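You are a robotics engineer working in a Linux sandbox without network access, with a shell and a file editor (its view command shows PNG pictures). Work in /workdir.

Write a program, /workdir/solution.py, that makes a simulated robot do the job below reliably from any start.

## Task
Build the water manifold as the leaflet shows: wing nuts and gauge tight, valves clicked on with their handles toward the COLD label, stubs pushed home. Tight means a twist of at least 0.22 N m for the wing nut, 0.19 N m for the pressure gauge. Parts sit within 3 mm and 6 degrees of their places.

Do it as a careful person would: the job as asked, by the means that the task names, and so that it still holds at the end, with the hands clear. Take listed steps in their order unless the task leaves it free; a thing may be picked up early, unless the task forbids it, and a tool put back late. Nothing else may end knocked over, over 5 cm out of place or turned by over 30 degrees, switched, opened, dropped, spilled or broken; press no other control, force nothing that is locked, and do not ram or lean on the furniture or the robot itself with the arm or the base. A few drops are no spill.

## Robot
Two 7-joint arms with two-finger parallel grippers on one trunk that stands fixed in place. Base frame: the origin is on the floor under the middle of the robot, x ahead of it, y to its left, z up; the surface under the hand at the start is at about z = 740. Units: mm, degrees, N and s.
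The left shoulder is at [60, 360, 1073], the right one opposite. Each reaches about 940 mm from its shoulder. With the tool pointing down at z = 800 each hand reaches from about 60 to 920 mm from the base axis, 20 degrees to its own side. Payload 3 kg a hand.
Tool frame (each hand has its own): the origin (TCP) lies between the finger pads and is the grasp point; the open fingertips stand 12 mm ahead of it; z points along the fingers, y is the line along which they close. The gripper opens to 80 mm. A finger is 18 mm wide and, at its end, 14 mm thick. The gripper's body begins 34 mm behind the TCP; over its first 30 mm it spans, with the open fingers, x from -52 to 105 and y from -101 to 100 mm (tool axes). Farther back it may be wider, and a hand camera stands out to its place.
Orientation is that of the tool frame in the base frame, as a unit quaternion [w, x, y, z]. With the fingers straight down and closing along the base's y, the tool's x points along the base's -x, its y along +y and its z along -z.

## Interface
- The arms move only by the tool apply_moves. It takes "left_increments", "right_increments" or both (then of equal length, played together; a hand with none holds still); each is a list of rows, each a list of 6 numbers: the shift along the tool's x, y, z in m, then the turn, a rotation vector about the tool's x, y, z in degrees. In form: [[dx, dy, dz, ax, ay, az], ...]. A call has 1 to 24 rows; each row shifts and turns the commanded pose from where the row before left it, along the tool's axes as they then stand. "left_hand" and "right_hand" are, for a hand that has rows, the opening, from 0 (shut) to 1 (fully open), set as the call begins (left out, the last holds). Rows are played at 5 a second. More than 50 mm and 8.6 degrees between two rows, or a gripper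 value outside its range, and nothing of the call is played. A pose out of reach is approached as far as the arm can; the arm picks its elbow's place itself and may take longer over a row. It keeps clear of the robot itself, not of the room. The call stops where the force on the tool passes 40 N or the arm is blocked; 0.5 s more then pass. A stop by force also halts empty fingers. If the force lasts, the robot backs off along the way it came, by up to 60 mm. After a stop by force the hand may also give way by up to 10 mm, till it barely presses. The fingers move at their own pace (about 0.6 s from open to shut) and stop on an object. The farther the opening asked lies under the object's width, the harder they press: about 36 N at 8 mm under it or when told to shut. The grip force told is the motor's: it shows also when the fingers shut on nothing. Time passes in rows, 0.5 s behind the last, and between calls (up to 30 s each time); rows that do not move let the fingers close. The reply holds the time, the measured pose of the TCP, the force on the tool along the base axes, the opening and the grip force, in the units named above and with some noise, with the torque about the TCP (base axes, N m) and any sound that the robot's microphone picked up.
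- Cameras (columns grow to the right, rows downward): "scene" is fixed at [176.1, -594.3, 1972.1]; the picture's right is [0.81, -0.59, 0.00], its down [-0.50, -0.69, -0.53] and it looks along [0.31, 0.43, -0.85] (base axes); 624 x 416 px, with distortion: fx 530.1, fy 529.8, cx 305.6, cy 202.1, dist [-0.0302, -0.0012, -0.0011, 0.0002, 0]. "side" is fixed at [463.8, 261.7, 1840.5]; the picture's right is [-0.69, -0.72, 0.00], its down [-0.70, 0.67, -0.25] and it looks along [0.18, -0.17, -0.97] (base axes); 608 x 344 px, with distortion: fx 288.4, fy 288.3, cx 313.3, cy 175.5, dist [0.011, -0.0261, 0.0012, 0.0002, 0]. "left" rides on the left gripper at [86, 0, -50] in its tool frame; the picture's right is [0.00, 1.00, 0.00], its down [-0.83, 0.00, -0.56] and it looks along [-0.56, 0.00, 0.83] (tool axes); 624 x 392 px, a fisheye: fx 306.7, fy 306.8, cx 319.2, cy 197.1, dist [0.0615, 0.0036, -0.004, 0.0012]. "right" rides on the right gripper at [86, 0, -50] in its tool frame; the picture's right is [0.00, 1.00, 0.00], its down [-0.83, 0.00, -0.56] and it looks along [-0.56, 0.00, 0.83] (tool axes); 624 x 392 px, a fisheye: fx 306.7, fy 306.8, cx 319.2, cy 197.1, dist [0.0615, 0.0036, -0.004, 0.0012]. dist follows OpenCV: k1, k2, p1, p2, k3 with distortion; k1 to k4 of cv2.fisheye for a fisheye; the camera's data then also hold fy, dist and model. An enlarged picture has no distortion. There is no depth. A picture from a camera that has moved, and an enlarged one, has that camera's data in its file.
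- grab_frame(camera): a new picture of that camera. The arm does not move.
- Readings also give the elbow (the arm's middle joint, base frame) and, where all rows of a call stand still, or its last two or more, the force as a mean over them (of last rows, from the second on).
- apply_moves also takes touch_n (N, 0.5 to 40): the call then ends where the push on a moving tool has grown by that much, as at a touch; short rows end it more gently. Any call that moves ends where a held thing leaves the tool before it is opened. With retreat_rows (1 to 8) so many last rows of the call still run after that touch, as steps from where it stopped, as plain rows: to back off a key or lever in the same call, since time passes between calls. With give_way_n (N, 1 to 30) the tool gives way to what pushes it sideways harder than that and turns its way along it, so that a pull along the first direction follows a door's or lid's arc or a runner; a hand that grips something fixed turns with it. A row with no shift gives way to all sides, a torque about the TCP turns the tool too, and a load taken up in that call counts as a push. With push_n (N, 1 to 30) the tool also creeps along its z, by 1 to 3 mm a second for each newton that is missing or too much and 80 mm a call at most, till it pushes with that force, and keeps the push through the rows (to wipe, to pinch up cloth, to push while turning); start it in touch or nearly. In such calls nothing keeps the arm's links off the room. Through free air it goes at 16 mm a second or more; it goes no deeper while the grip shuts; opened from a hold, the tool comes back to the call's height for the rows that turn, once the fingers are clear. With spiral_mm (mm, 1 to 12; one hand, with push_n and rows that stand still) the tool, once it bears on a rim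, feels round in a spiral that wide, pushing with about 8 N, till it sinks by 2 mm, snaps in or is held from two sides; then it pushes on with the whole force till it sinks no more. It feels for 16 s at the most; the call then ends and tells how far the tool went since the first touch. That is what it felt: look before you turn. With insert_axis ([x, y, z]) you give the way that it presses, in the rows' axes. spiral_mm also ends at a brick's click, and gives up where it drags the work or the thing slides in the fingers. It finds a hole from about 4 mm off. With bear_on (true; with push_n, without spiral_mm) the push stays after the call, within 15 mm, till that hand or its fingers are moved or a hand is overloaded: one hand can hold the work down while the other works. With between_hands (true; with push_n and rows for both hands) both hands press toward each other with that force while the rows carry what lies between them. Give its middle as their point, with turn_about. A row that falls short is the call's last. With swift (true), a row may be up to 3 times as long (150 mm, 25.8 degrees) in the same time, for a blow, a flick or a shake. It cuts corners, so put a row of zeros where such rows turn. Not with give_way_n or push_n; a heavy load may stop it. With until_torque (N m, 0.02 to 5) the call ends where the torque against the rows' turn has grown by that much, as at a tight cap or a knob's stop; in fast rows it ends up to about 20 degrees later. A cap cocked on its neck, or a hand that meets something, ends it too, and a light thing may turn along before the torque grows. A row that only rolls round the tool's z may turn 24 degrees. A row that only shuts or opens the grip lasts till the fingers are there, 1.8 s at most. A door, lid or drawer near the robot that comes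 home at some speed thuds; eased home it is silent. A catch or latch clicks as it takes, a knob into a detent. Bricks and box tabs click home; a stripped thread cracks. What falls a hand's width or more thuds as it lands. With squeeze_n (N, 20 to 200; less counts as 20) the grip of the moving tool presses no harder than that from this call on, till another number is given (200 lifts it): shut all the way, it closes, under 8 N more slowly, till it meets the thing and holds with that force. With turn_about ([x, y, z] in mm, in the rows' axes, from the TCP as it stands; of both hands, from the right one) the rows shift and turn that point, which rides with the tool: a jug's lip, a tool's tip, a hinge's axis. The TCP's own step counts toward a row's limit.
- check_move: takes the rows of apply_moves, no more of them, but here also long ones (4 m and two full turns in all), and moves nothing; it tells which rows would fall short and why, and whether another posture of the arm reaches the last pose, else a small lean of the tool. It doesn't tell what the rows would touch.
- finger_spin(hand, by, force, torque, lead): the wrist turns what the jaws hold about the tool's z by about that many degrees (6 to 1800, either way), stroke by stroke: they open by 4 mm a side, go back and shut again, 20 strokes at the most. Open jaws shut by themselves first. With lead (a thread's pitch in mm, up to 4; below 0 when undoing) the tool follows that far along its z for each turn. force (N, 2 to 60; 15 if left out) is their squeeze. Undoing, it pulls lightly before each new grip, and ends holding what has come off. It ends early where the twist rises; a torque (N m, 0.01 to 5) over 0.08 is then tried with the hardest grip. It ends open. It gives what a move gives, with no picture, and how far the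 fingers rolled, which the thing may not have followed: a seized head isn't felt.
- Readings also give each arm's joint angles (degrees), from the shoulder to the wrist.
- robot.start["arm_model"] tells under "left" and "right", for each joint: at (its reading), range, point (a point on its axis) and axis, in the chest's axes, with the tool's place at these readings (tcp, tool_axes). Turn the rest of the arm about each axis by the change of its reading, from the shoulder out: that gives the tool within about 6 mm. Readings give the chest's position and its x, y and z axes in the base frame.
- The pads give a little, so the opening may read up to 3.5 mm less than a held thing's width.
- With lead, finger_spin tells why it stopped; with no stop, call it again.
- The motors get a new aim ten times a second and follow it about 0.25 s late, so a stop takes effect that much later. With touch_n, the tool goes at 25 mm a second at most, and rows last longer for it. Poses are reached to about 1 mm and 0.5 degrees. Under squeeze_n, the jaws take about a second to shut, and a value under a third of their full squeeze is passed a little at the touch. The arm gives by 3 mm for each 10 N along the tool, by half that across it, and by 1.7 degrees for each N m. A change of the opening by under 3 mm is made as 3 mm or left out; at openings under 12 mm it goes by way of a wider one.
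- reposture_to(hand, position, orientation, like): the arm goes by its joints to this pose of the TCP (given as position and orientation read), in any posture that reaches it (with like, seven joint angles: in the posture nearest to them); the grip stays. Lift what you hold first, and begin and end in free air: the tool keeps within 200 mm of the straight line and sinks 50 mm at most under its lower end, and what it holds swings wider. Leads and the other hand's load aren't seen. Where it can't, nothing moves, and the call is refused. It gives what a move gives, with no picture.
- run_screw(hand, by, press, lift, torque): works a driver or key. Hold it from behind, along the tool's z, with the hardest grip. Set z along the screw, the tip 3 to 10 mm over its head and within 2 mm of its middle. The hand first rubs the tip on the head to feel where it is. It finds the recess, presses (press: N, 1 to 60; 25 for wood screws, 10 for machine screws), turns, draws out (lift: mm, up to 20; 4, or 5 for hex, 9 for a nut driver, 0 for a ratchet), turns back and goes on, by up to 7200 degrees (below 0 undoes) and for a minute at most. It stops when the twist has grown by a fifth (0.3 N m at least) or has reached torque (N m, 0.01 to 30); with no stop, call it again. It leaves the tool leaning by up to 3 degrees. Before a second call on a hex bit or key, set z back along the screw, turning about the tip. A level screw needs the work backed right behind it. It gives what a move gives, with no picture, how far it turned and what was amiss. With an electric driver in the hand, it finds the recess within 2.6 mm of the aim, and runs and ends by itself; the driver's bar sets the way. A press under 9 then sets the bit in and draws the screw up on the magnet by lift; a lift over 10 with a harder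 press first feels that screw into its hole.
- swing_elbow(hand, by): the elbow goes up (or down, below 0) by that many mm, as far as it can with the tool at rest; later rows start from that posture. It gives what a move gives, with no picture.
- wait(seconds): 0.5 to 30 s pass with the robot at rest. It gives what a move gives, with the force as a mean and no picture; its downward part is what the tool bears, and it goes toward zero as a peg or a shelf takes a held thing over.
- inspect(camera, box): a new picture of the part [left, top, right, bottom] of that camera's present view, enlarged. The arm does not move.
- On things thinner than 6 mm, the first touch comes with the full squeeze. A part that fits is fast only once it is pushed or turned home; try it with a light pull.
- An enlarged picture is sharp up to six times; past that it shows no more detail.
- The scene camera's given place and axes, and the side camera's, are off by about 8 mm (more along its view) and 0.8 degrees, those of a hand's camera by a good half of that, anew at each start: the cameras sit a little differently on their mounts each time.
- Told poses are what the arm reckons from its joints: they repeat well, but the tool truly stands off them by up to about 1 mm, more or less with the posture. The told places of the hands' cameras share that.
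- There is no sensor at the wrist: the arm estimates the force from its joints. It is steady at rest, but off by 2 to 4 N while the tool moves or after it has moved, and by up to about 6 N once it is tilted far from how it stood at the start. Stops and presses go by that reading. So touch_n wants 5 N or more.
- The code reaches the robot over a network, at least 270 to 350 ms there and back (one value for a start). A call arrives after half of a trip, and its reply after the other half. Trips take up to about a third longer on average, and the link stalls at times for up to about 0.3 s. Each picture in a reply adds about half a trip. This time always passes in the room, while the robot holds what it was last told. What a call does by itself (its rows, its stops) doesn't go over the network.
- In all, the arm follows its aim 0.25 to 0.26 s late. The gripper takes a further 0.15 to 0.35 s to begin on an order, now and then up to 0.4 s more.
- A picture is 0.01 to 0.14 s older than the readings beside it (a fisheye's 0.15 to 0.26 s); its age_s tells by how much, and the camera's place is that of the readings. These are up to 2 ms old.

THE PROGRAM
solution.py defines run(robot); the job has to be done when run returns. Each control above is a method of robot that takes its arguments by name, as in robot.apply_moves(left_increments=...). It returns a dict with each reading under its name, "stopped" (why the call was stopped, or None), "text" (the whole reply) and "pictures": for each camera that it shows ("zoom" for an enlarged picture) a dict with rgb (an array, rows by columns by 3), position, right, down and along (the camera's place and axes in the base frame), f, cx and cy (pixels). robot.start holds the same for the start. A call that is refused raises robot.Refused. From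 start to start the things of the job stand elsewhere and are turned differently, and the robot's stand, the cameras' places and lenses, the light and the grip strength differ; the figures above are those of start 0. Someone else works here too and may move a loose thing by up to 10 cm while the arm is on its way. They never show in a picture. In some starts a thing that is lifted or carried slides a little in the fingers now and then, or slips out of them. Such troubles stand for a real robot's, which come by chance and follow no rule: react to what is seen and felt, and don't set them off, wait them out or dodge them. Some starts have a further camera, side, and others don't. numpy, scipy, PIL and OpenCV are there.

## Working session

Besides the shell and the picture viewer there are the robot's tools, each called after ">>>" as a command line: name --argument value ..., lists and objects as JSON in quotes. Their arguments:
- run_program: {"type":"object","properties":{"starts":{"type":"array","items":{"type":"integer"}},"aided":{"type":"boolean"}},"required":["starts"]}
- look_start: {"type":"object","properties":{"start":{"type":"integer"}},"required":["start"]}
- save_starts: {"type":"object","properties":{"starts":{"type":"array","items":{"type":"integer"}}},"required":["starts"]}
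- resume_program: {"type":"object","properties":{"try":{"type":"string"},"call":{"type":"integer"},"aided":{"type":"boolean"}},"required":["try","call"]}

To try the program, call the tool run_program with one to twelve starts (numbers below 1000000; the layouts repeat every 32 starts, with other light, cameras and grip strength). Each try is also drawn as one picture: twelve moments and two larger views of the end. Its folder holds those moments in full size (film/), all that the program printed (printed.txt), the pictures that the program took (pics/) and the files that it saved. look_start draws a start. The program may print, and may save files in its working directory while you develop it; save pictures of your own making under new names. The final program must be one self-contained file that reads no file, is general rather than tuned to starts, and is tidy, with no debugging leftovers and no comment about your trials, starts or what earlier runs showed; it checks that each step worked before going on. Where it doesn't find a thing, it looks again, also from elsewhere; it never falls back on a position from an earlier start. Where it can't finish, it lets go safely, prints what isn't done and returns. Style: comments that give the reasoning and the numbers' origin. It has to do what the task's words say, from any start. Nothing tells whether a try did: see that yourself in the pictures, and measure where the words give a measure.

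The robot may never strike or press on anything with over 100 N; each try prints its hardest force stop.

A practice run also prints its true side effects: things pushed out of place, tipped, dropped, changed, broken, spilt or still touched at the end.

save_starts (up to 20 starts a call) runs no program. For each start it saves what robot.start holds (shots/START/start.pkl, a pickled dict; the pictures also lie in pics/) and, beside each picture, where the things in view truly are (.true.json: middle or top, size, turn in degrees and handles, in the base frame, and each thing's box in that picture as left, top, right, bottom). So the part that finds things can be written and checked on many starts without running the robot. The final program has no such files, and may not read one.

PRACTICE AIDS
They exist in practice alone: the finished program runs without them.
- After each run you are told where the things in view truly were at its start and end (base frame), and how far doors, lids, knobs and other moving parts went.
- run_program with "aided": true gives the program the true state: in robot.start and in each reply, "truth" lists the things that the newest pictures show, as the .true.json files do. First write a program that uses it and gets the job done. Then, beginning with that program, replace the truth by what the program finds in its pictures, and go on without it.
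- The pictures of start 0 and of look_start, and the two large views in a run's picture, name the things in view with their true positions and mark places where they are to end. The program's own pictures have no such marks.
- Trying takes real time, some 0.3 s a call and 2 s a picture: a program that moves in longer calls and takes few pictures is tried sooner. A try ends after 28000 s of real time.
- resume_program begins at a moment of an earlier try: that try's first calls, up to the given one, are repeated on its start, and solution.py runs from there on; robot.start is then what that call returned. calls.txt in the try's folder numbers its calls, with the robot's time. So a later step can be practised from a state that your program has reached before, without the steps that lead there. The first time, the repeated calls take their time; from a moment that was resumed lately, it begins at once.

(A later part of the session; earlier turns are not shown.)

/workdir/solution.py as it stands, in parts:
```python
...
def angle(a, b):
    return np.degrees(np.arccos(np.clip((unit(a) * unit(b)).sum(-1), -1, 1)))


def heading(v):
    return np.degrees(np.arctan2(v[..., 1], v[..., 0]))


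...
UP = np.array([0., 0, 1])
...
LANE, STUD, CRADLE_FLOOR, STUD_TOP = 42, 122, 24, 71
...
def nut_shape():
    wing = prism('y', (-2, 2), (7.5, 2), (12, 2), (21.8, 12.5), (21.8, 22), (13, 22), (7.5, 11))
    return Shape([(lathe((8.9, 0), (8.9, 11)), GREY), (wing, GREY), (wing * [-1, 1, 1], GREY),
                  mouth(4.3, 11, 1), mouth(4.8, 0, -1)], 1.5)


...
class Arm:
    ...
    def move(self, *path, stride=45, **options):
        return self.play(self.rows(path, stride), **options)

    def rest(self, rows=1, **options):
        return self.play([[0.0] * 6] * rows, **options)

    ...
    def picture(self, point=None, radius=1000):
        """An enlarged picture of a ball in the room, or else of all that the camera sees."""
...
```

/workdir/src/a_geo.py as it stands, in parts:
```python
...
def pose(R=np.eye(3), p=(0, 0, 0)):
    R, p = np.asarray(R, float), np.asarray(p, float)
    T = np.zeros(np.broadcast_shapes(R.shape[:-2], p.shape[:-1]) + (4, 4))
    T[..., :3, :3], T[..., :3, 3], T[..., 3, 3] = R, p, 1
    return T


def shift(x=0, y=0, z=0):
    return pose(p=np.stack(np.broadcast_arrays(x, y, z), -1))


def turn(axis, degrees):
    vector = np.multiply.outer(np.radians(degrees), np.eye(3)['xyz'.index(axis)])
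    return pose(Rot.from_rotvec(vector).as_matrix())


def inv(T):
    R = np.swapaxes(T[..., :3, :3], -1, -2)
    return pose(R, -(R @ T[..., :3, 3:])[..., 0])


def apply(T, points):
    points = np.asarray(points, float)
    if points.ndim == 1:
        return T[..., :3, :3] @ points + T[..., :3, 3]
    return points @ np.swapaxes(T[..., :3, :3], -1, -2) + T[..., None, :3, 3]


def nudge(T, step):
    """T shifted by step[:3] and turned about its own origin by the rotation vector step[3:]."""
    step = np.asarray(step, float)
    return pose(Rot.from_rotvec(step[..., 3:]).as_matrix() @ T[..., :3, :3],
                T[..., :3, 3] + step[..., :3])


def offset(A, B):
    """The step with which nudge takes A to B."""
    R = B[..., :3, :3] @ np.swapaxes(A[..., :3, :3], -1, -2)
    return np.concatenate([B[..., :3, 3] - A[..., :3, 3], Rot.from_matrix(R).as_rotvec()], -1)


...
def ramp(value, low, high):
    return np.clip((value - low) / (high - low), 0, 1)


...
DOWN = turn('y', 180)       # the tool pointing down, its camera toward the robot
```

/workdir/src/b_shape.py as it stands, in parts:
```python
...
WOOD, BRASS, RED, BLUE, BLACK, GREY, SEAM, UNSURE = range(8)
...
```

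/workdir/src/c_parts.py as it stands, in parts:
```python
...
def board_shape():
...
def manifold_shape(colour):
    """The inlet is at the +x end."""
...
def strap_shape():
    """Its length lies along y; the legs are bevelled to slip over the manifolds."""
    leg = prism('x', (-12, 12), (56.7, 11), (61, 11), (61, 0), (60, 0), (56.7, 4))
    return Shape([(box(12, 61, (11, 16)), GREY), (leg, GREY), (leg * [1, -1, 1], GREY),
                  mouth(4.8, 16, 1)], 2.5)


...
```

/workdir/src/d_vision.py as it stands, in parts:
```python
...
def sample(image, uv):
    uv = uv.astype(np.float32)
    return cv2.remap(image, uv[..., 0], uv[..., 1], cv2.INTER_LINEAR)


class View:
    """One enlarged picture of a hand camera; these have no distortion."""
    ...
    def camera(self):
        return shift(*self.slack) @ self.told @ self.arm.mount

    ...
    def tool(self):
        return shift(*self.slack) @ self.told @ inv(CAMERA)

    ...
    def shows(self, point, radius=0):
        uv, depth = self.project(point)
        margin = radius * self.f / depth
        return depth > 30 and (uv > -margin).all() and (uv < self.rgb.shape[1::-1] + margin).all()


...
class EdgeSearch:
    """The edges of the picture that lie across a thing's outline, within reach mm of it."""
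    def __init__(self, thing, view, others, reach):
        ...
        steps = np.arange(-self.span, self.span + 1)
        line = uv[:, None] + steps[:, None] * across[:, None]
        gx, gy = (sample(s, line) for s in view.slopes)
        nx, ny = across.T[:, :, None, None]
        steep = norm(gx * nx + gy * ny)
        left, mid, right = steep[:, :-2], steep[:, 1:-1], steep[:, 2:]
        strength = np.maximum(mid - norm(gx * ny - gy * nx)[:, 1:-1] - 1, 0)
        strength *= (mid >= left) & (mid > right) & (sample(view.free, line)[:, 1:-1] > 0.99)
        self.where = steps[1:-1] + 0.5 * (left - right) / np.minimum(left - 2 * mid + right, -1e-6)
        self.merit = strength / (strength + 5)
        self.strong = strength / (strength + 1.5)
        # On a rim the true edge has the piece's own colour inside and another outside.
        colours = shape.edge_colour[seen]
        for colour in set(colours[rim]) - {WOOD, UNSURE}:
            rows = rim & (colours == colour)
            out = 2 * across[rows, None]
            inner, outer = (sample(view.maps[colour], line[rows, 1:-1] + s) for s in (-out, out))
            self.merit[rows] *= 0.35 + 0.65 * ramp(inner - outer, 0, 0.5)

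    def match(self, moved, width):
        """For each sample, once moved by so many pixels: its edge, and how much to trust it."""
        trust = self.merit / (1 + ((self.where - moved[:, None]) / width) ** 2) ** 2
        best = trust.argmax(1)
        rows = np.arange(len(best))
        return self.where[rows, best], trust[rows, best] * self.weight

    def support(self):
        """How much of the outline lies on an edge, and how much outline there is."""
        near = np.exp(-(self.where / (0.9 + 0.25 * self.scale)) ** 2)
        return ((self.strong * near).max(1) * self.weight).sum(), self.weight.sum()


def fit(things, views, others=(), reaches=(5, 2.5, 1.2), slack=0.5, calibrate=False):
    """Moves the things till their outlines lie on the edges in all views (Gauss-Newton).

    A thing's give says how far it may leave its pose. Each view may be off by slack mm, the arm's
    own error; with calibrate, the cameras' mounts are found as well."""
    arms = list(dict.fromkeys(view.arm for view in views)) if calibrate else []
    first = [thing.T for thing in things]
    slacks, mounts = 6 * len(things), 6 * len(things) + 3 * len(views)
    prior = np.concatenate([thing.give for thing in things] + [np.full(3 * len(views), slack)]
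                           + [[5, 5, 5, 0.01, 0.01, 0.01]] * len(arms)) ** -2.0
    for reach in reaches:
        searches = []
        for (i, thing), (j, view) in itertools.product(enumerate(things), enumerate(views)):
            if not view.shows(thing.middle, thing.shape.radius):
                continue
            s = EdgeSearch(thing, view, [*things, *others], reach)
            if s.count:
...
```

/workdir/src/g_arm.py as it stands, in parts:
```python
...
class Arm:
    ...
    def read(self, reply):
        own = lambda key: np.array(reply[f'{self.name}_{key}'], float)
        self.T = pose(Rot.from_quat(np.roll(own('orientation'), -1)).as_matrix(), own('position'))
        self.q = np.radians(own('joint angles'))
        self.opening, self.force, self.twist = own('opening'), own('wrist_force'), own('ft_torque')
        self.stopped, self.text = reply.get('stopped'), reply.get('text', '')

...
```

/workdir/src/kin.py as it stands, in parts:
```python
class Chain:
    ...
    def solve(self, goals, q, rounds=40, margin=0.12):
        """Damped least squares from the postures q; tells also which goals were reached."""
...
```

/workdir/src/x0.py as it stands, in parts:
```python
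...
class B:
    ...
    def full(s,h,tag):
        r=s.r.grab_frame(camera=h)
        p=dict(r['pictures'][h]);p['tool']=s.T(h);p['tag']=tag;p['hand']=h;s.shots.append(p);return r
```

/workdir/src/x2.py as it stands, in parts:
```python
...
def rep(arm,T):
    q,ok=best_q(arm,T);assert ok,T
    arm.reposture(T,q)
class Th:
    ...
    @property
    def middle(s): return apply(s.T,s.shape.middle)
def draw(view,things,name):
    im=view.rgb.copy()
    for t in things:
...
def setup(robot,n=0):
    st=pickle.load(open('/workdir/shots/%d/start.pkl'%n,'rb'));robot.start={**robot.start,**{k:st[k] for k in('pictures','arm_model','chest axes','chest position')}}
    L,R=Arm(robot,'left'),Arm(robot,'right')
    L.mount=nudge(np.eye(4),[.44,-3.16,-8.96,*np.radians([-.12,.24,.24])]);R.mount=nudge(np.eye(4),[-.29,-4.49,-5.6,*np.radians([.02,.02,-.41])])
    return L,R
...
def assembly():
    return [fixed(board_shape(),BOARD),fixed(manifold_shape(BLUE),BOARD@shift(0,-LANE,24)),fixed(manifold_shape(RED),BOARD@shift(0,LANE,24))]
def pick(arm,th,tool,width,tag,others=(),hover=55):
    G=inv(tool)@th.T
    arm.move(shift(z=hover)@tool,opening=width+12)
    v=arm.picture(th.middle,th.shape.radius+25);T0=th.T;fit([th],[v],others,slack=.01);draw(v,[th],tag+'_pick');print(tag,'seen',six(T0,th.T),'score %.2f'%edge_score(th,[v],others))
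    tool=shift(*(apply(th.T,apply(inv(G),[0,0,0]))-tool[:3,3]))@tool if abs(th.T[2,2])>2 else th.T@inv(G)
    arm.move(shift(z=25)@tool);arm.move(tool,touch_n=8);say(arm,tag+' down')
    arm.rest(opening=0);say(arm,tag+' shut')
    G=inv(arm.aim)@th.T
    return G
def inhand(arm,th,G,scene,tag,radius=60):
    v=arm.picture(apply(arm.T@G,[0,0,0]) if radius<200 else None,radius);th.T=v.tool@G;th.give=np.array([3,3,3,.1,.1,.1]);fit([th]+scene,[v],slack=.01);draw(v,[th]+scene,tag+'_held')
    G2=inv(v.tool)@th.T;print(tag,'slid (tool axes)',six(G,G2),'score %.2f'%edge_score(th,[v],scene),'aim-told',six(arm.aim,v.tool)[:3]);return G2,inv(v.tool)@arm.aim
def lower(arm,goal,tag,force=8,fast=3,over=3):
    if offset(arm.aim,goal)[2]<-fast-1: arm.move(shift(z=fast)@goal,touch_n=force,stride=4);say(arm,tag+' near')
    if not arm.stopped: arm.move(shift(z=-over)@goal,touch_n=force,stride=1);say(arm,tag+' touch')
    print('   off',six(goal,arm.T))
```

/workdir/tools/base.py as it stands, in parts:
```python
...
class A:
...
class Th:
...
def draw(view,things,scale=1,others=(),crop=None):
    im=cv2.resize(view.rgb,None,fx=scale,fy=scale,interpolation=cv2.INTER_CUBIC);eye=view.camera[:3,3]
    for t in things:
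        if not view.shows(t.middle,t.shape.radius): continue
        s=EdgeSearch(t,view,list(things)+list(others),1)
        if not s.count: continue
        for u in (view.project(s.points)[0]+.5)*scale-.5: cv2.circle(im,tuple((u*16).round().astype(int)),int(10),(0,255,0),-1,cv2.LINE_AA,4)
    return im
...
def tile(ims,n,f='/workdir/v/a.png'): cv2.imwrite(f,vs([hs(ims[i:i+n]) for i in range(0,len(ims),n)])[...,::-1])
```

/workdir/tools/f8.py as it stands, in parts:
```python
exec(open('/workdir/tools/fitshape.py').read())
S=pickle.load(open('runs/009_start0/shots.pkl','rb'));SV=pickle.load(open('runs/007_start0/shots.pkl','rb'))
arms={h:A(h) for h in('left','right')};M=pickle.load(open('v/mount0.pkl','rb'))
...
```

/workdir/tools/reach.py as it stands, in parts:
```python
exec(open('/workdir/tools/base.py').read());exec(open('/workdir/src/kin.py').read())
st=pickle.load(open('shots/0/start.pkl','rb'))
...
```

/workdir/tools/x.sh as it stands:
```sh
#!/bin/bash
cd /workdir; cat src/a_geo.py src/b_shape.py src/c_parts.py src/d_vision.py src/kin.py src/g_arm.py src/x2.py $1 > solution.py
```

View /workdir/v/a.png

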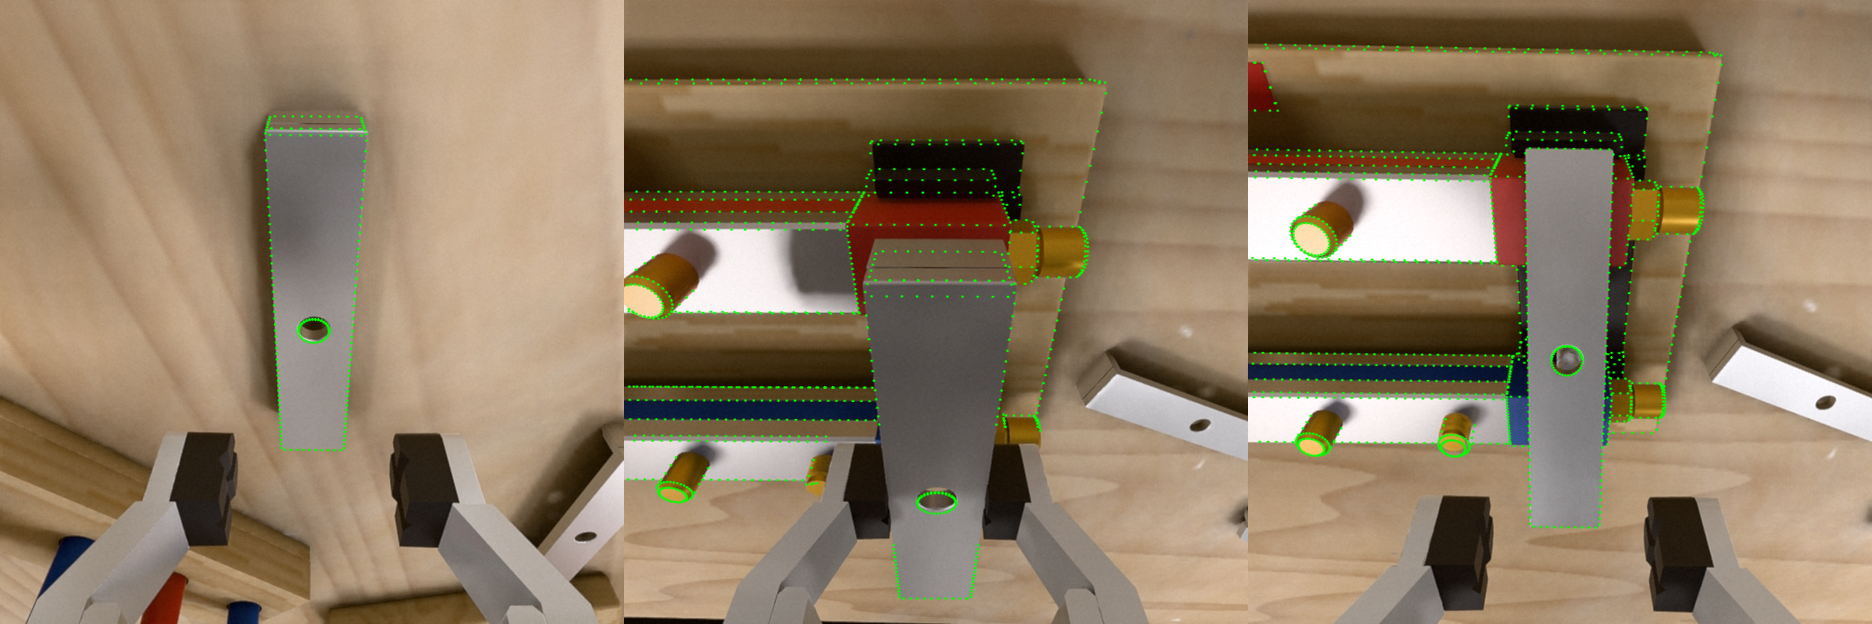

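```bash
cd /workdir && python - <<'E'
s=open('/workdir/src/d_vision.py').read()
a=s.index("        self.where = steps[1:-1]");b=s.index("def fit(")
s=s[:a]+'''        where = steps[1:-1] + 0.5 * (left - right) / np.minimum(left - 2 * mid + right, -1e-6)
        merit = strength / (strength + 4)
        # On a rim the true edge has the piece's own colour inside and another outside.
        colours = shape.edge_colour[seen]
        for colour in set(colours[rim]) - {WOOD, UNSURE}:
            rows = rim & (colours == colour)
            out = 2 * across[rows, None]
            inner, outer = (sample(view.maps[colour], line[rows, 1:-1] + s) for s in (-out, out))
            merit[rows] *= 0.45 + 0.55 * ramp(inner - outer, 0, 0.5)
        best = np.argsort(-merit, 1)[:, :5]
        self.where, self.merit, strength = (np.take_along_axis(a, best, 1) for a in (where, merit, strength))
        self.strong = strength / (strength + 1.5)
        self.J = np.c_[self.rate, np.cross(points - thing.middle, self.rate)]

    def match(self, moved, width):
        """For each sample, once moved by so many pixels: its edge, and how much to trust it."""
        trust = self.merit / (1 + ((self.where - moved[..., None]) / width) ** 2) ** 2
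        best = trust.argmax(-1)
        return self.where[np.arange(self.count), best], trust.max(-1) * self.weight

    def support(self):
        """How much of the outline lies on an edge, and how much outline there is."""
        near = np.exp(-(self.where / (0.9 + 0.25 * self.scale)) ** 2)
        return ((self.strong * near).max(1) * self.weight).sum(), self.weight.sum()


def searches_for(thing, views, others, reach):
    found = [(view, EdgeSearch(thing, view, others, reach)) for view in views
             if view.shows(thing.middle, thing.shape.radius)]
    return [(view, s) for view, s in found if s.count]


def snap(thing, views, others, reach):
    """Moves the thing to the best of many short fits. One alone may catch on a parallel edge."""
    searches = [s for _, s in searches_for(thing, views, others, reach)]
    spread = np.minimum(thing.give, reach / np.repeat([2, 2.5 * thing.shape.radius], 3))
    steps = np.random.default_rng(0).normal(size=(40, 6)) * spread * np.linspace(0, 1.2, 40)[:, None]
    for narrowing in (0.3, 0.3, 0.2, 0.2, 0.12, 0.12, 0.06):
        H, g = np.tile(np.diag(thing.give ** -2), (len(steps), 1, 1)), np.zeros_like(steps)
        score = -((steps / thing.give) ** 2).sum(1) / 2
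        for s in searches:
            width = max(narrowing * reach * s.scale, 1.5)
            target, trust = s.match(steps @ s.J.T, width)
            weighted = s.J.T * trust[:, None] / max(1.5, width / 2) ** 2
            H += weighted @ s.J
            g += (weighted @ target[..., None])[..., 0]
            score += trust.sum(1)
        steps = np.linalg.solve(H, g[..., None])[..., 0]
    thing.budge(steps[score.argmax()])


'''+s[b:]
a=s.index("def fit(");
s=s[:a]+'''def fit(things, views, others=(), reaches=(2, 1), slack=0.5, calibrate=False):
    """Moves the things till their outlines lie on the edges in all views (Gauss-Newton).

    A thing's give says how far it may leave its pose. Each view may be off by slack mm, the arm's
    own error; with calibrate, the cameras' mounts are found as well."""
    arms = list(dict.fromkeys(view.arm for view in views)) if calibrate else []
    slacks, mounts = 6 * len(things), 6 * len(things) + 3 * len(views)
    prior = np.concatenate([thing.give for thing in things] + [np.full(3 * len(views), slack)]
                           + [[5, 5, 5, 0.01, 0.01, 0.01]] * len(arms)) ** -2.0
    drift = np.concatenate([np.zeros(slacks)] + [view.slack for view in views]
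                           + [offset(np.eye(4), arm.mount) for arm in arms])
    for reach in reaches:
        terms = []
        for i, thing in enumerate(things):
            for view, s in searches_for(thing, views, [*things, *others], reach):
                index = [6 * i + np.arange(6), slacks + 3 * views.index(view) + np.arange(3)]
                J = [s.J, -s.rate]
                if calibrate:
                    index.append(mounts + 6 * arms.index(view.arm) + np.arange(6))
                    lever = np.cross(s.points - view.camera[:3, 3], s.rate)
                    J += [-s.rate @ view.told[:3, :3], -lever @ view.told[:3, :3]]
                terms.append((s, np.concatenate(index), np.hstack(J)))
        step = np.zeros(len(prior))
        for narrowing in (0.6, 0.6, 0.45, 0.45, 0.3, 0.3):
            H, g = np.diag(prior), -prior * drift
            for s, index, J in terms:
                width = max(narrowing * reach * s.scale, 1.3)
                target, trust = s.match(J @ step[index], width)
                # Neighbouring samples share their errors, so each counts as 1.5 px uncertain.
                weighted = J.T * trust / max(1.5, width / 2) ** 2
                H[np.ix_(index, index)] += weighted @ J
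                g[index] += weighted @ target
            step = np.linalg.solve(H, g)
        drift += step
        for i, thing in enumerate(things):
            thing.budge(step[6 * i:6 * i + 6])
        for j, view in enumerate(views):
            view.slack = view.slack + step[slacks + 3 * j:slacks + 3 * j + 3]
        for k, arm in enumerate(arms):
            arm.mount = nudge(arm.mount, step[mounts + 6 * k:mounts + 6 * k + 6])


def edge_score(thing, views, others=()):
    """The share of the thing's visible outline that lies on edges in the pictures."""
    hit, length = sum((s.support() for _, s in searches_for(thing, views, others, 0.5)), np.array([0, 10]))
    return hit / length
'''
open('/workdir/src/d_vision.py','w').write(s)
for f in('tools/base.py','src/x2.py'):
    s=open(f).read()
    s=s.replace("    def middle(s): return apply(s.T,s.shape.middle)\n","    def middle(s): return apply(s.T,s.shape.middle)\n    def budge(s,step): s.T=nudge(s.T@shift(*s.shape.middle),step)@shift(*-s.shape.middle)\n")
    open(f,'w').write(s)
E
cat >> tools/base.py <<'E'
def six(A,B): return offset(A,B)*[1,1,1,57.3,57.3,57.3]
def loadpics(run):
    out={}
    for f in sorted(glob.glob(f'/workdir/runs/{run}/pics/*zoom*.json')):
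        if 'true' in f: continue
        d=json.load(open(f));d['rgb']=cv2.imread(f[:-5]+'.png')[...,::-1].copy();out[f.split('/')[-1][:-5]]=d
    return out
E
ls runs/012_start0/pics | head -30; cat runs/012_start0/pics/$(ls runs/012_start0/pics | grep json | tail -1)
```

```text
040_zoom.json
040_zoom.png
050_zoom.json
050_zoom.png
058_zoom.json
058_zoom.png
062_zoom.json
062_zoom.png
070_zoom.json
070_zoom.png
076_zoom.json
076_zoom.png
081_zoom.json
081_zoom.png
091_zoom.json
091_zoom.png
101_zoom.json
101_zoom.png
{"position": [746.2, 186.1, 925.8], "right": [0.0413, -0.999, -0.0148], "down": [-0.8315, -0.0425, 0.5539], "along": [-0.554, -0.0107, -0.8324], "f": 434.3, "cx": 329.9, "cy": 359.3, "age_s": 0.184}
```

```bash
cd /workdir && cat > tools/t1.py <<'E'
exec(open('/workdir/tools/base.py').read())
SV=pickle.load(open('runs/007_start0/shots.pkl','rb'));P=list(loadpics('012_start0').values());P0=list(loadpics('010_start0').values())
arms={h:A(h) for h in('left','right')};R=arms['right']
VS=[View(s,arms[s['hand']]) for s in SV]
def mk(p,o): R.opening=o;return View(p,R)
V=[mk(p,o) for p,o in zip(P,(24,12,26,36,24,36,36,24,36))];V0=[mk(p,o) for p,o in zip(P0,(80,50,28,45))]
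flat=(10,10,.01,1e-4,1e-4,.3);shp=[board_shape(),manifold_shape(BLUE),manifold_shape(RED),strap_shape()]
th=[Th(shp[0],shift(674,66,740)@turn('z',-88),flat),Th(shp[1],shift(543,60,740)@turn('z',-89)@shift(-12),flat),Th(shp[2],shift(826,18,740)@turn('z',-90)@shift(-12),flat),
    Th(shp[3],shift(710,-346,740)@turn('z',-15),flat),Th(shp[3],shift(621,-190,740)@turn('z',159),flat)]
fit(th,VS,reaches=(12,8,5,3,2,1),calibrate=True);print('survey',six(np.eye(4),R.mount),th[0].T[:3,3],th[3].T[:3,3])
m0=R.mount
fit(th,VS+[V0[1],V[3],V[6]],reaches=(4,3,2,1,1),calibrate=True);print('+close',six(np.eye(4),R.mount),th[0].T[:3,3],th[3].T[:3,3],[v.slack for v in(V0[1],V[3],V[6])])
for m in(m0,R.mount):
  R.mount=m
  for i,k in((3,3),(6,4)):
    v=V[i];v.slack=np.zeros(3);t=Th(shp[3],th[k].T,(10,10,.5,.002,.002,.3));snap(t,[v],[],5);fit([t],[v],slack=.01);print('pick',six(th[k].T,t.T),edge_score(t,[v]))
  v=V[4]
  for dx in(-3,0,3):
    t=Th(shp[3],v.tool@inv(shift(0,0,15)@turn('z',90)@DOWN)@shift(0,dx,0),(3,3,3,.1,.1,.1));T0=t.T@shift(0,-dx,0);t0=time.time()
    snap(t,[v],[],5);fit([t],[v],slack=.01);print('held',six(T0,t.T),edge_score(t,[v]),time.time()-t0)
  b=[Th(s,th[0].T@T,(2,2,.5,.002,.002,.02)) for s,T in zip(shp,(np.eye(4),shift(0,-42,24),shift(0,42,24)))]
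  fit(b,[v],[t],slack=.01);print('stud',apply(b[0].T,[122,0,71]),'hole',apply(t.T,[0,0,11]),'tcp',v.tool[:3,3],[six(b[0].T@T,x.T) for x,T in zip(b[1:],(shift(0,-42,24),shift(0,42,24)))])
tile([draw(v,[t]+b,1.5)],1)
E
python tools/t1.py
```

```text
survey [ 0.1  -4.17 -5.89 -0.02 -0.01 -0.43] [674.82  66.49 740.  ] [ 711.07 -346.35  740.  ]
+close [-0.31 -4.69 -5.38 -0.06  0.02 -0.42] [674.66  66.41 740.  ] [ 710.7  -346.11  740.  ] [array([ 0.29, -0.  , -0.69]), array([ 0.68, -0.38,  0.  ]), array([ 0.38, -0.11, -0.44])]
pick [-1.    0.56  0.67  0.   -0.    0.01] 0.7667903959241333
pick [-0.65  0.38  0.95  0.04 -0.02  0.01] 0.7704617994793521
held [ 2.47 -0.16  0.93  0.64  0.   -0.12] 0.7996697088773228 0.013533353805541992
held [ 2.48 -0.16  0.93  0.64 -0.   -0.12] 0.7995745946430082 0.013423442840576172
held [-4.31 -0.33 -2.75  1.74  1.46 -1.3 ] 0.4419392099849794 0.013198614120483398
stud [679.32 -55.6  810.77] hole [675.04 -55.38 824.07] tcp [679.07 -54.72 830.84] [array([-0.08,  0.31,  0.97, -0.06,  0.03, -0.02]), array([ 0.6 , -0.09,  0.9 , -0.14,  0.03, -0.03])]
pick [-0.69  0.36  0.06 -0.   -0.    0.01] 0.7677934140015401
pick [-0.37  0.15  0.35  0.03 -0.02  0.01] 0.770005734270466
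held [ 2.56  0.22  0.27  0.61  0.03 -0.12] 0.7997077350839109 0.013382196426391602
held [ 2.57  0.21  0.27  0.59  0.03 -0.12] 0.7991477804332295 0.01361227035522461
held [-0.62  0.09 -0.12  0.57 -0.65 -0.13] 0.456139856889904 0.013638734817504883
stud [679.44 -55.07 810.63] hole [678.33 -54.74 826.72] tcp [679.07 -54.72 830.84] [array([ 0.23, -0.08,  0.63, -0.06,  0.01, -0.08]), array([ 0.66, -0.28,  0.45, -0.13,  0.01, -0.07])]
```

View /workdir/v/a.png

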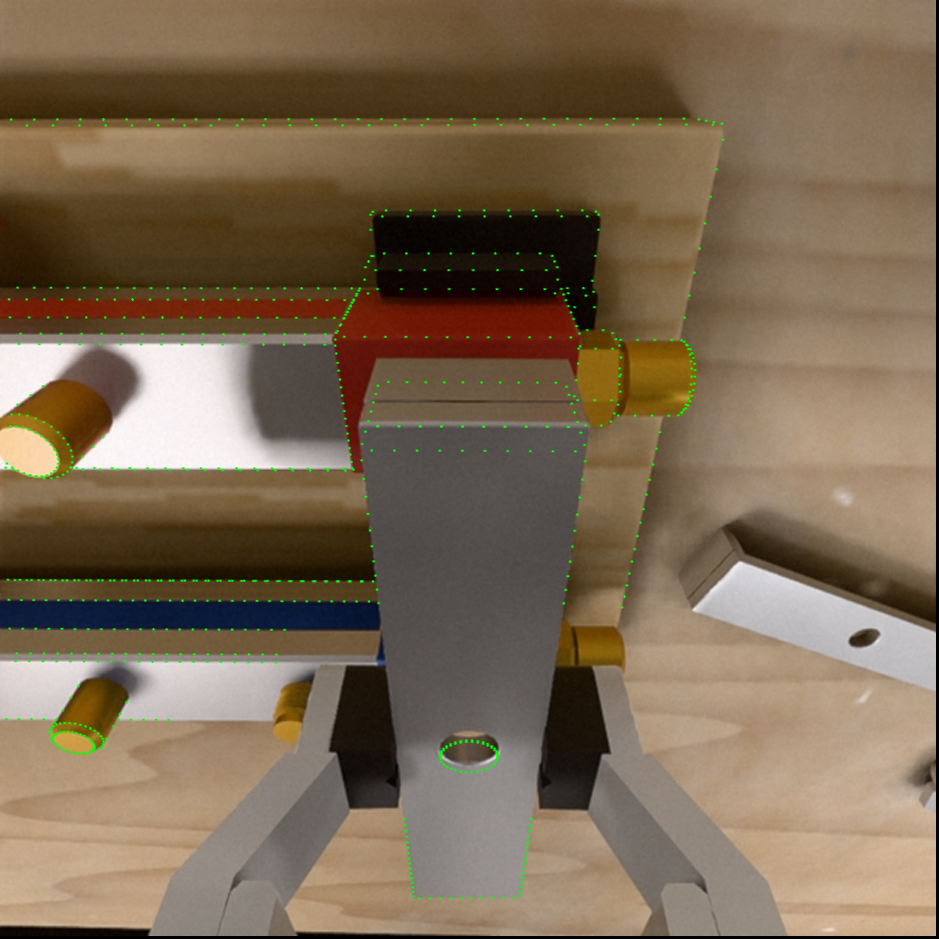

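```bash
cd /workdir
python - <<'E'
s=open('/workdir/src/x2.py').read()
s=s.replace("T0=th.T;fit([th],[v],others,slack=.01)","T0=th.T;snap(th,[v],others,8);snap(th,[v],others,4);fit([th],[v],others,slack=.01)")
s=s.replace("th.give=np.array([3,3,3,.1,.1,.1]);fit(","th.give=np.array([3,3,3,.1,.1,.1]);snap(th,[v],scene,7);snap(th,[v],scene,4);fit(")
s=s.replace("[-.29,-4.49,-5.6,*np.radians([.02,.02,-.41])]","[-.31,-4.69,-5.38,*np.radians([-.06,.02,-.42])]")
s+='''
def see(arm,th,others,tag,reach=5,radius=25):
    v=arm.picture(th.middle,th.shape.radius+radius);T0=th.T;snap(th,[v],others,reach);snap(th,[v],others,3);fit([th],[v],others,slack=.01);draw(v,[th,*others],tag);print(tag,'seen',six(T0,th.T),'score %.2f'%edge_score(th,[v],others));return v
def tq(arm,tag): print('   ',tag,'z %.1f'%arm.T[2,3],'yaw %.0f'%heading(arm.T[:3,0]),'F',arm.force,'Mz',arm.twist[2],'open',arm.opening,(arm.stopped or '')[:90],*re.findall(r'(?:sound|heard).*',arm.text))
'''
open('/workdir/src/x2.py','w').write(s)
E
cat > /tmp/e3.py <<'E'
def run(robot):
    L,R=setup(robot);R.wood=L.wood=(0.2,0.25)
    board,cold,hot=assembly();sc=[board,cold,hot]
    s=Th(strap_shape(),np.eye(4));G=inv(shift(0,0,15)@turn('z',90)@DOWN)
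    G,D=inhand(R,s,G,sc,'strap',100)
    goal=board.T@shift(STUD,0,41)@turn('z',180);R.move(shift(z=23)@goal@inv(G)@D);lower(R,goal@inv(G)@D,'strap',fast=2)
    R.rest(opening=36);R.move(shift(z=60)@R.aim);s.T=goal;see(R,s,sc,'strap_done');sc.append(s);s.give=np.array([1,1,.5,.002,.002,.02])
    R.move(shift(z=60)@R.aim)
    n=Th(nut_shape(),shift(516,-286,748.9)@turn('z',-37)@turn('x',90)@shift(0,0,-11))
    rep(R,shift(516,-286,870)@DOWN)
    v=R.picture(n.middle,50);best=[]
    for a in(0,180):
        t=Th(n.shape,shift(516,-286,748.9)@turn('z',-37+a)@turn('x',90)@shift(0,0,-11));snap(t,[v],[],6);fit([t],[v],slack=.01);best.append((edge_score(t,[v]),a,t))
    print([b[:2] for b in best]);n=max(best)[2]
    az=heading(-n.T[:3,2]);print('az',az)
    tool=shift(*apply(n.T,[0,0,17.3]))@shift(z=7.4)@turn('z',az)@turn('y',-48)@turn('z',180)@DOWN
    print('cam z',apply(tool,[86,0,-51]))
    rep(R,shift(z=120)@tool);G=pick(R,n,tool,44,'nut')
    R.move(shift(z=80)@R.aim);G,D=inhand(R,n,G,[],'nut',40)
    P=shift(520,-280,740)@turn('z',heading(n.T[:3,0]))
    P=min((P@turn('x',a) for a in(10,-10)),key=lambda P:angle((P@inv(G))[:3,2],-UP));P=shift(z=1.6)@P
    tool=P@inv(G);print('tilt',angle(tool[:3,2],-UP),'cam',apply(tool,[105,0,-55]))
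    R.move(shift(z=60)@tool,shift(z=20)@tool);lower(R,tool,'stand',over=2);R.rest(opening=58);R.move(shift(z=70)@R.aim)
    n.T=shift(520,-280,740)@turn('z',heading(n.T[:3,0]));n.give=np.array([10,10,.5,.002,.002,.3])
    tool=min((n.T@shift(z=20)@turn('z',a)@DOWN for a in(90,-90)),key=lambda T:T[0,0])
    R.move(shift(z=70)@tool);G=pick(R,n,tool,44,'nut2')
    R.move(shift(z=110)@R.aim)
    goal=shift(*apply(board.T,[STUD,0,71]))@inv(G)@pose(p=[0,0,0]);Rt=turn('z',90)@DOWN
    tool=pose(Rt[:3,:3],apply(board.T,[STUD,0,71+20+12]));R.move(shift(z=20)@tool,tool);print(np.degrees(R.q))
    G,D=inhand(R,n,G,sc,'nut2',45)
    goal=shift(*apply(board.T,[STUD,0,71]))@turn('z',heading(n.T[:3,0]));R.move(shift(z=4)@goal@inv(G)@D);lower(R,goal@inv(G)@D,'nut',force=6,fast=2,over=5)
    R.rest(3);tq(R,'rest')
E
tools/x.sh /tmp/e3.py
```

```text
(no output)
```

>>> resume_program --try "012_start0" --call 53

```text
start 0: the program ran to its end; ended at 145 s after 36 calls; force stops 0; side effects: wm nut0 is still touched; picture: runs/013_start0/film.png
truly, at the start (base frame, mm): manifold backboard middle [674.0, 66.0, 775.0], turned -88.0 degrees; cold manifold middle [543.0, 60.0, 761.0], turned -89.0 degrees; pipe stub middle [791.0, -182.0, 793.0], turned -60.0 degrees; pipe stub middle [837.0, -261.0, 793.0], turned -60.0 degrees; pipe stub middle [860.0, -301.0, 793.0], turned -60.0 degrees; hot manifold middle [826.0, 18.0, 761.0], turned -90.0 degrees; pipe stub middle [814.0, -222.0, 793.0], turned -60.0 degrees; pipe stub middle [883.0, -341.0, 793.0], turned -60.0 degrees; clamp strap middle [710.0, -346.0, 748.0], turned -15.0 degrees; clamp strap middle [621.0, -190.0, 748.0], turned 159.0 degrees; shutoff valve middle [516.0, 479.0, 756.0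], turned 155.0 degrees; shutoff valve middle [595.0, 335.0, 760.0], turned -38.0 degrees; shutoff valve middle [587.0, 397.0, 761.0], turned -108.0 degrees; shutoff valve middle [819.0, 250.0, 751.0], turned -90.0 degrees; shutoff valve middle [516.0, 390.0, 751.0], turned 115.0 degrees; wing nut middle [516.0, -286.0, 749.0], turned -37.0 degrees
truly, at the end (base frame, mm): manifold backboard middle [674.0, 66.0, 775.0], turned -88.0 degrees; cold manifold middle [632.0, 53.0, 785.0], turned -88.0 degrees; pipe stub middle [791.0, -182.0, 793.0], turned -60.0 degrees; pipe stub middle [837.0, -261.0, 793.0], turned -60.0 degrees; pipe stub middle [860.0, -301.0, 793.0], turned -60.0 degrees; hot manifold middle [717.0, 56.0, 785.0], turned -88.0 degrees; pipe stub middle [814.0, -222.0, 793.0], turned -60.0 degrees; pipe stub middle [883.0, -341.0, 793.0], turned -60.0 degrees; clamp strap middle [679.0, -55.0, 789.0], turned 92.0 degrees; clamp strap middle [621.0, -190.0, 748.0], turned 159.0 degrees; shutoff valve middle [516.0, 479.0, 756.0], turned 155.0 degrees; shutoff valve middle [595.0, 335.0, 760.0], turned -38.0 degrees; shutoff valve middle [587.0, 397.0, 761.0], turned -108.0 degrees; shutoff valve middle [819.0, 250.0, 751.0], turned -90.0 degrees; shutoff valve middle [516.0, 390.0, 751.0], turned 115.0 degrees; wing nut middle [680.0, -56.0, 817.0], turned 0.0 degrees
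strap slid (tool axes) [ 2.67  0.06  2.23  0.   -0.04 -0.  ] score 0.79 aim-told [ 0.18  0.66 -0.98]
strap near p [676.7 -55.9 800.3] F [-1.1  2.2 -1.2] M [-0.34 -0.21  0.  ] open 23.4
strap touch p [677.  -55.9 798.3] F [-2.3  1.5  5.1] M [-0.39 -0.16  0.04] open 23.4
   off [ 0.25 -0.13 -0.51  0.03  0.08  0.19]
strap_done seen [ 0.32 -0.01  0.56 -0.16 -0.15 -0.31] score 0.84
[(np.float64(0.7281794730935363), 0), (np.float64(0.1820894240839303), 180)]
az 53.566415003811656
cam z [ 524.15 -274.84  854.44]
nut seen [ 0.47 -0.2   0.09 -0.15  0.1  -0.04] score 0.70
nut down p [ 512.8 -290.5  756.6] F [0.5 3.  3.9] M [-0.29  0.17 -0.22] open 56.3
nut shut p [ 512.7 -290.6  756.7] F [0.5 3.1 3.3] M [-0.34  0.15 -0.23] open 42.6
nut slid (tool axes) [-0.31  0.21 -0.44  0.05  0.61  0.72] score 0.77 aim-told [-0.12  0.85 -0.15]
tilt 32.6338002660247 cam [ 592.26 -180.96  749.03]
stand near p [ 522.3 -276.   762. ] F [-0.4  0.6 -1.7] M [-0.29 -0.01  0.1 ] open 42.6
stand touch p [ 522.5 -275.9  760. ] F [-1.2  2.   2.1] M [-0.49  0.14  0.08] open 42.6
   off [-0.08  0.4   0.67  0.12  0.23  0.05]
nut2 seen [-0.67 -0.1   0.66 -0.   -0.01  0.06] score 0.74
nut2 down p [ 518.4 -280.3  760.8] F [-0.1  1.7  1. ] M [-0.22 -0.14  0.06] open 57.6
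nut2 shut p [ 518.4 -280.4  760.7] F [-0.1  1.6  0.8] M [-0.21 -0.16  0.07] open 42.6
[ 42.8  42.9 -19.5  92.8  17.9  47.5 -74.2]
nut2 slid (tool axes) [ 0.18  0.94  1.26 -3.56 -0.08 -0.02] score 0.75 aim-told [-1.35  0.97  0.19]
nut near p [679.5 -56.3 833.8] F [-1.   2.2  0.5] M [-0.3  -0.14 -0.13] open 42.6
nut touch p [679.3 -56.1 827.3] F [-1.1  1.2  0.7] M [-0.2  -0.14 -0.06] open 42.6
   off [-0.93  0.28 -5.1   0.01 -0.08  0.08]
    rest z 827.4 yaw -90 F [-1.2  1.   0.7] Mz -0.07 open 42.6
```

```bash
cd /workdir; ls; ls src tools runs | head -80; wc -l src/*.py
```

```text
pics
runs
shots
solution.py
src
start0
tools
v
runs:
002_start1
004_start2
005_start2
006_start2
007_start0
007_start1
007_start10
007_start11
007_start2
007_start3
007_start4
007_start5
007_start6
007_start7
007_start8
007_start9
008_start0
009_start0
010_start0
011_start0
012_start0
013_start0

src:
a_geo.py
b_shape.py
c_parts.py
d_vision.py
g_arm.py
geo.py
kin.py
x0.py
x1.py
x2.py

tools:
base.py
cal.py
f1.py
f2.py
f3.py
f4.py
f5.py
f6.py
f7.py
f8.py
fitshape.py
list.py
mont.py
ortho.py
reach.py
surv.py
t1.py
tile.py
x.sh
   77 src/a_geo.py
   94 src/b_shape.py
   86 src/c_parts.py
  231 src/d_vision.py
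   75 src/g_arm.py
   11 src/geo.py
   44 src/kin.py
   36 src/x0.py
   12 src/x1.py
   62 src/x2.py
  728 total
```

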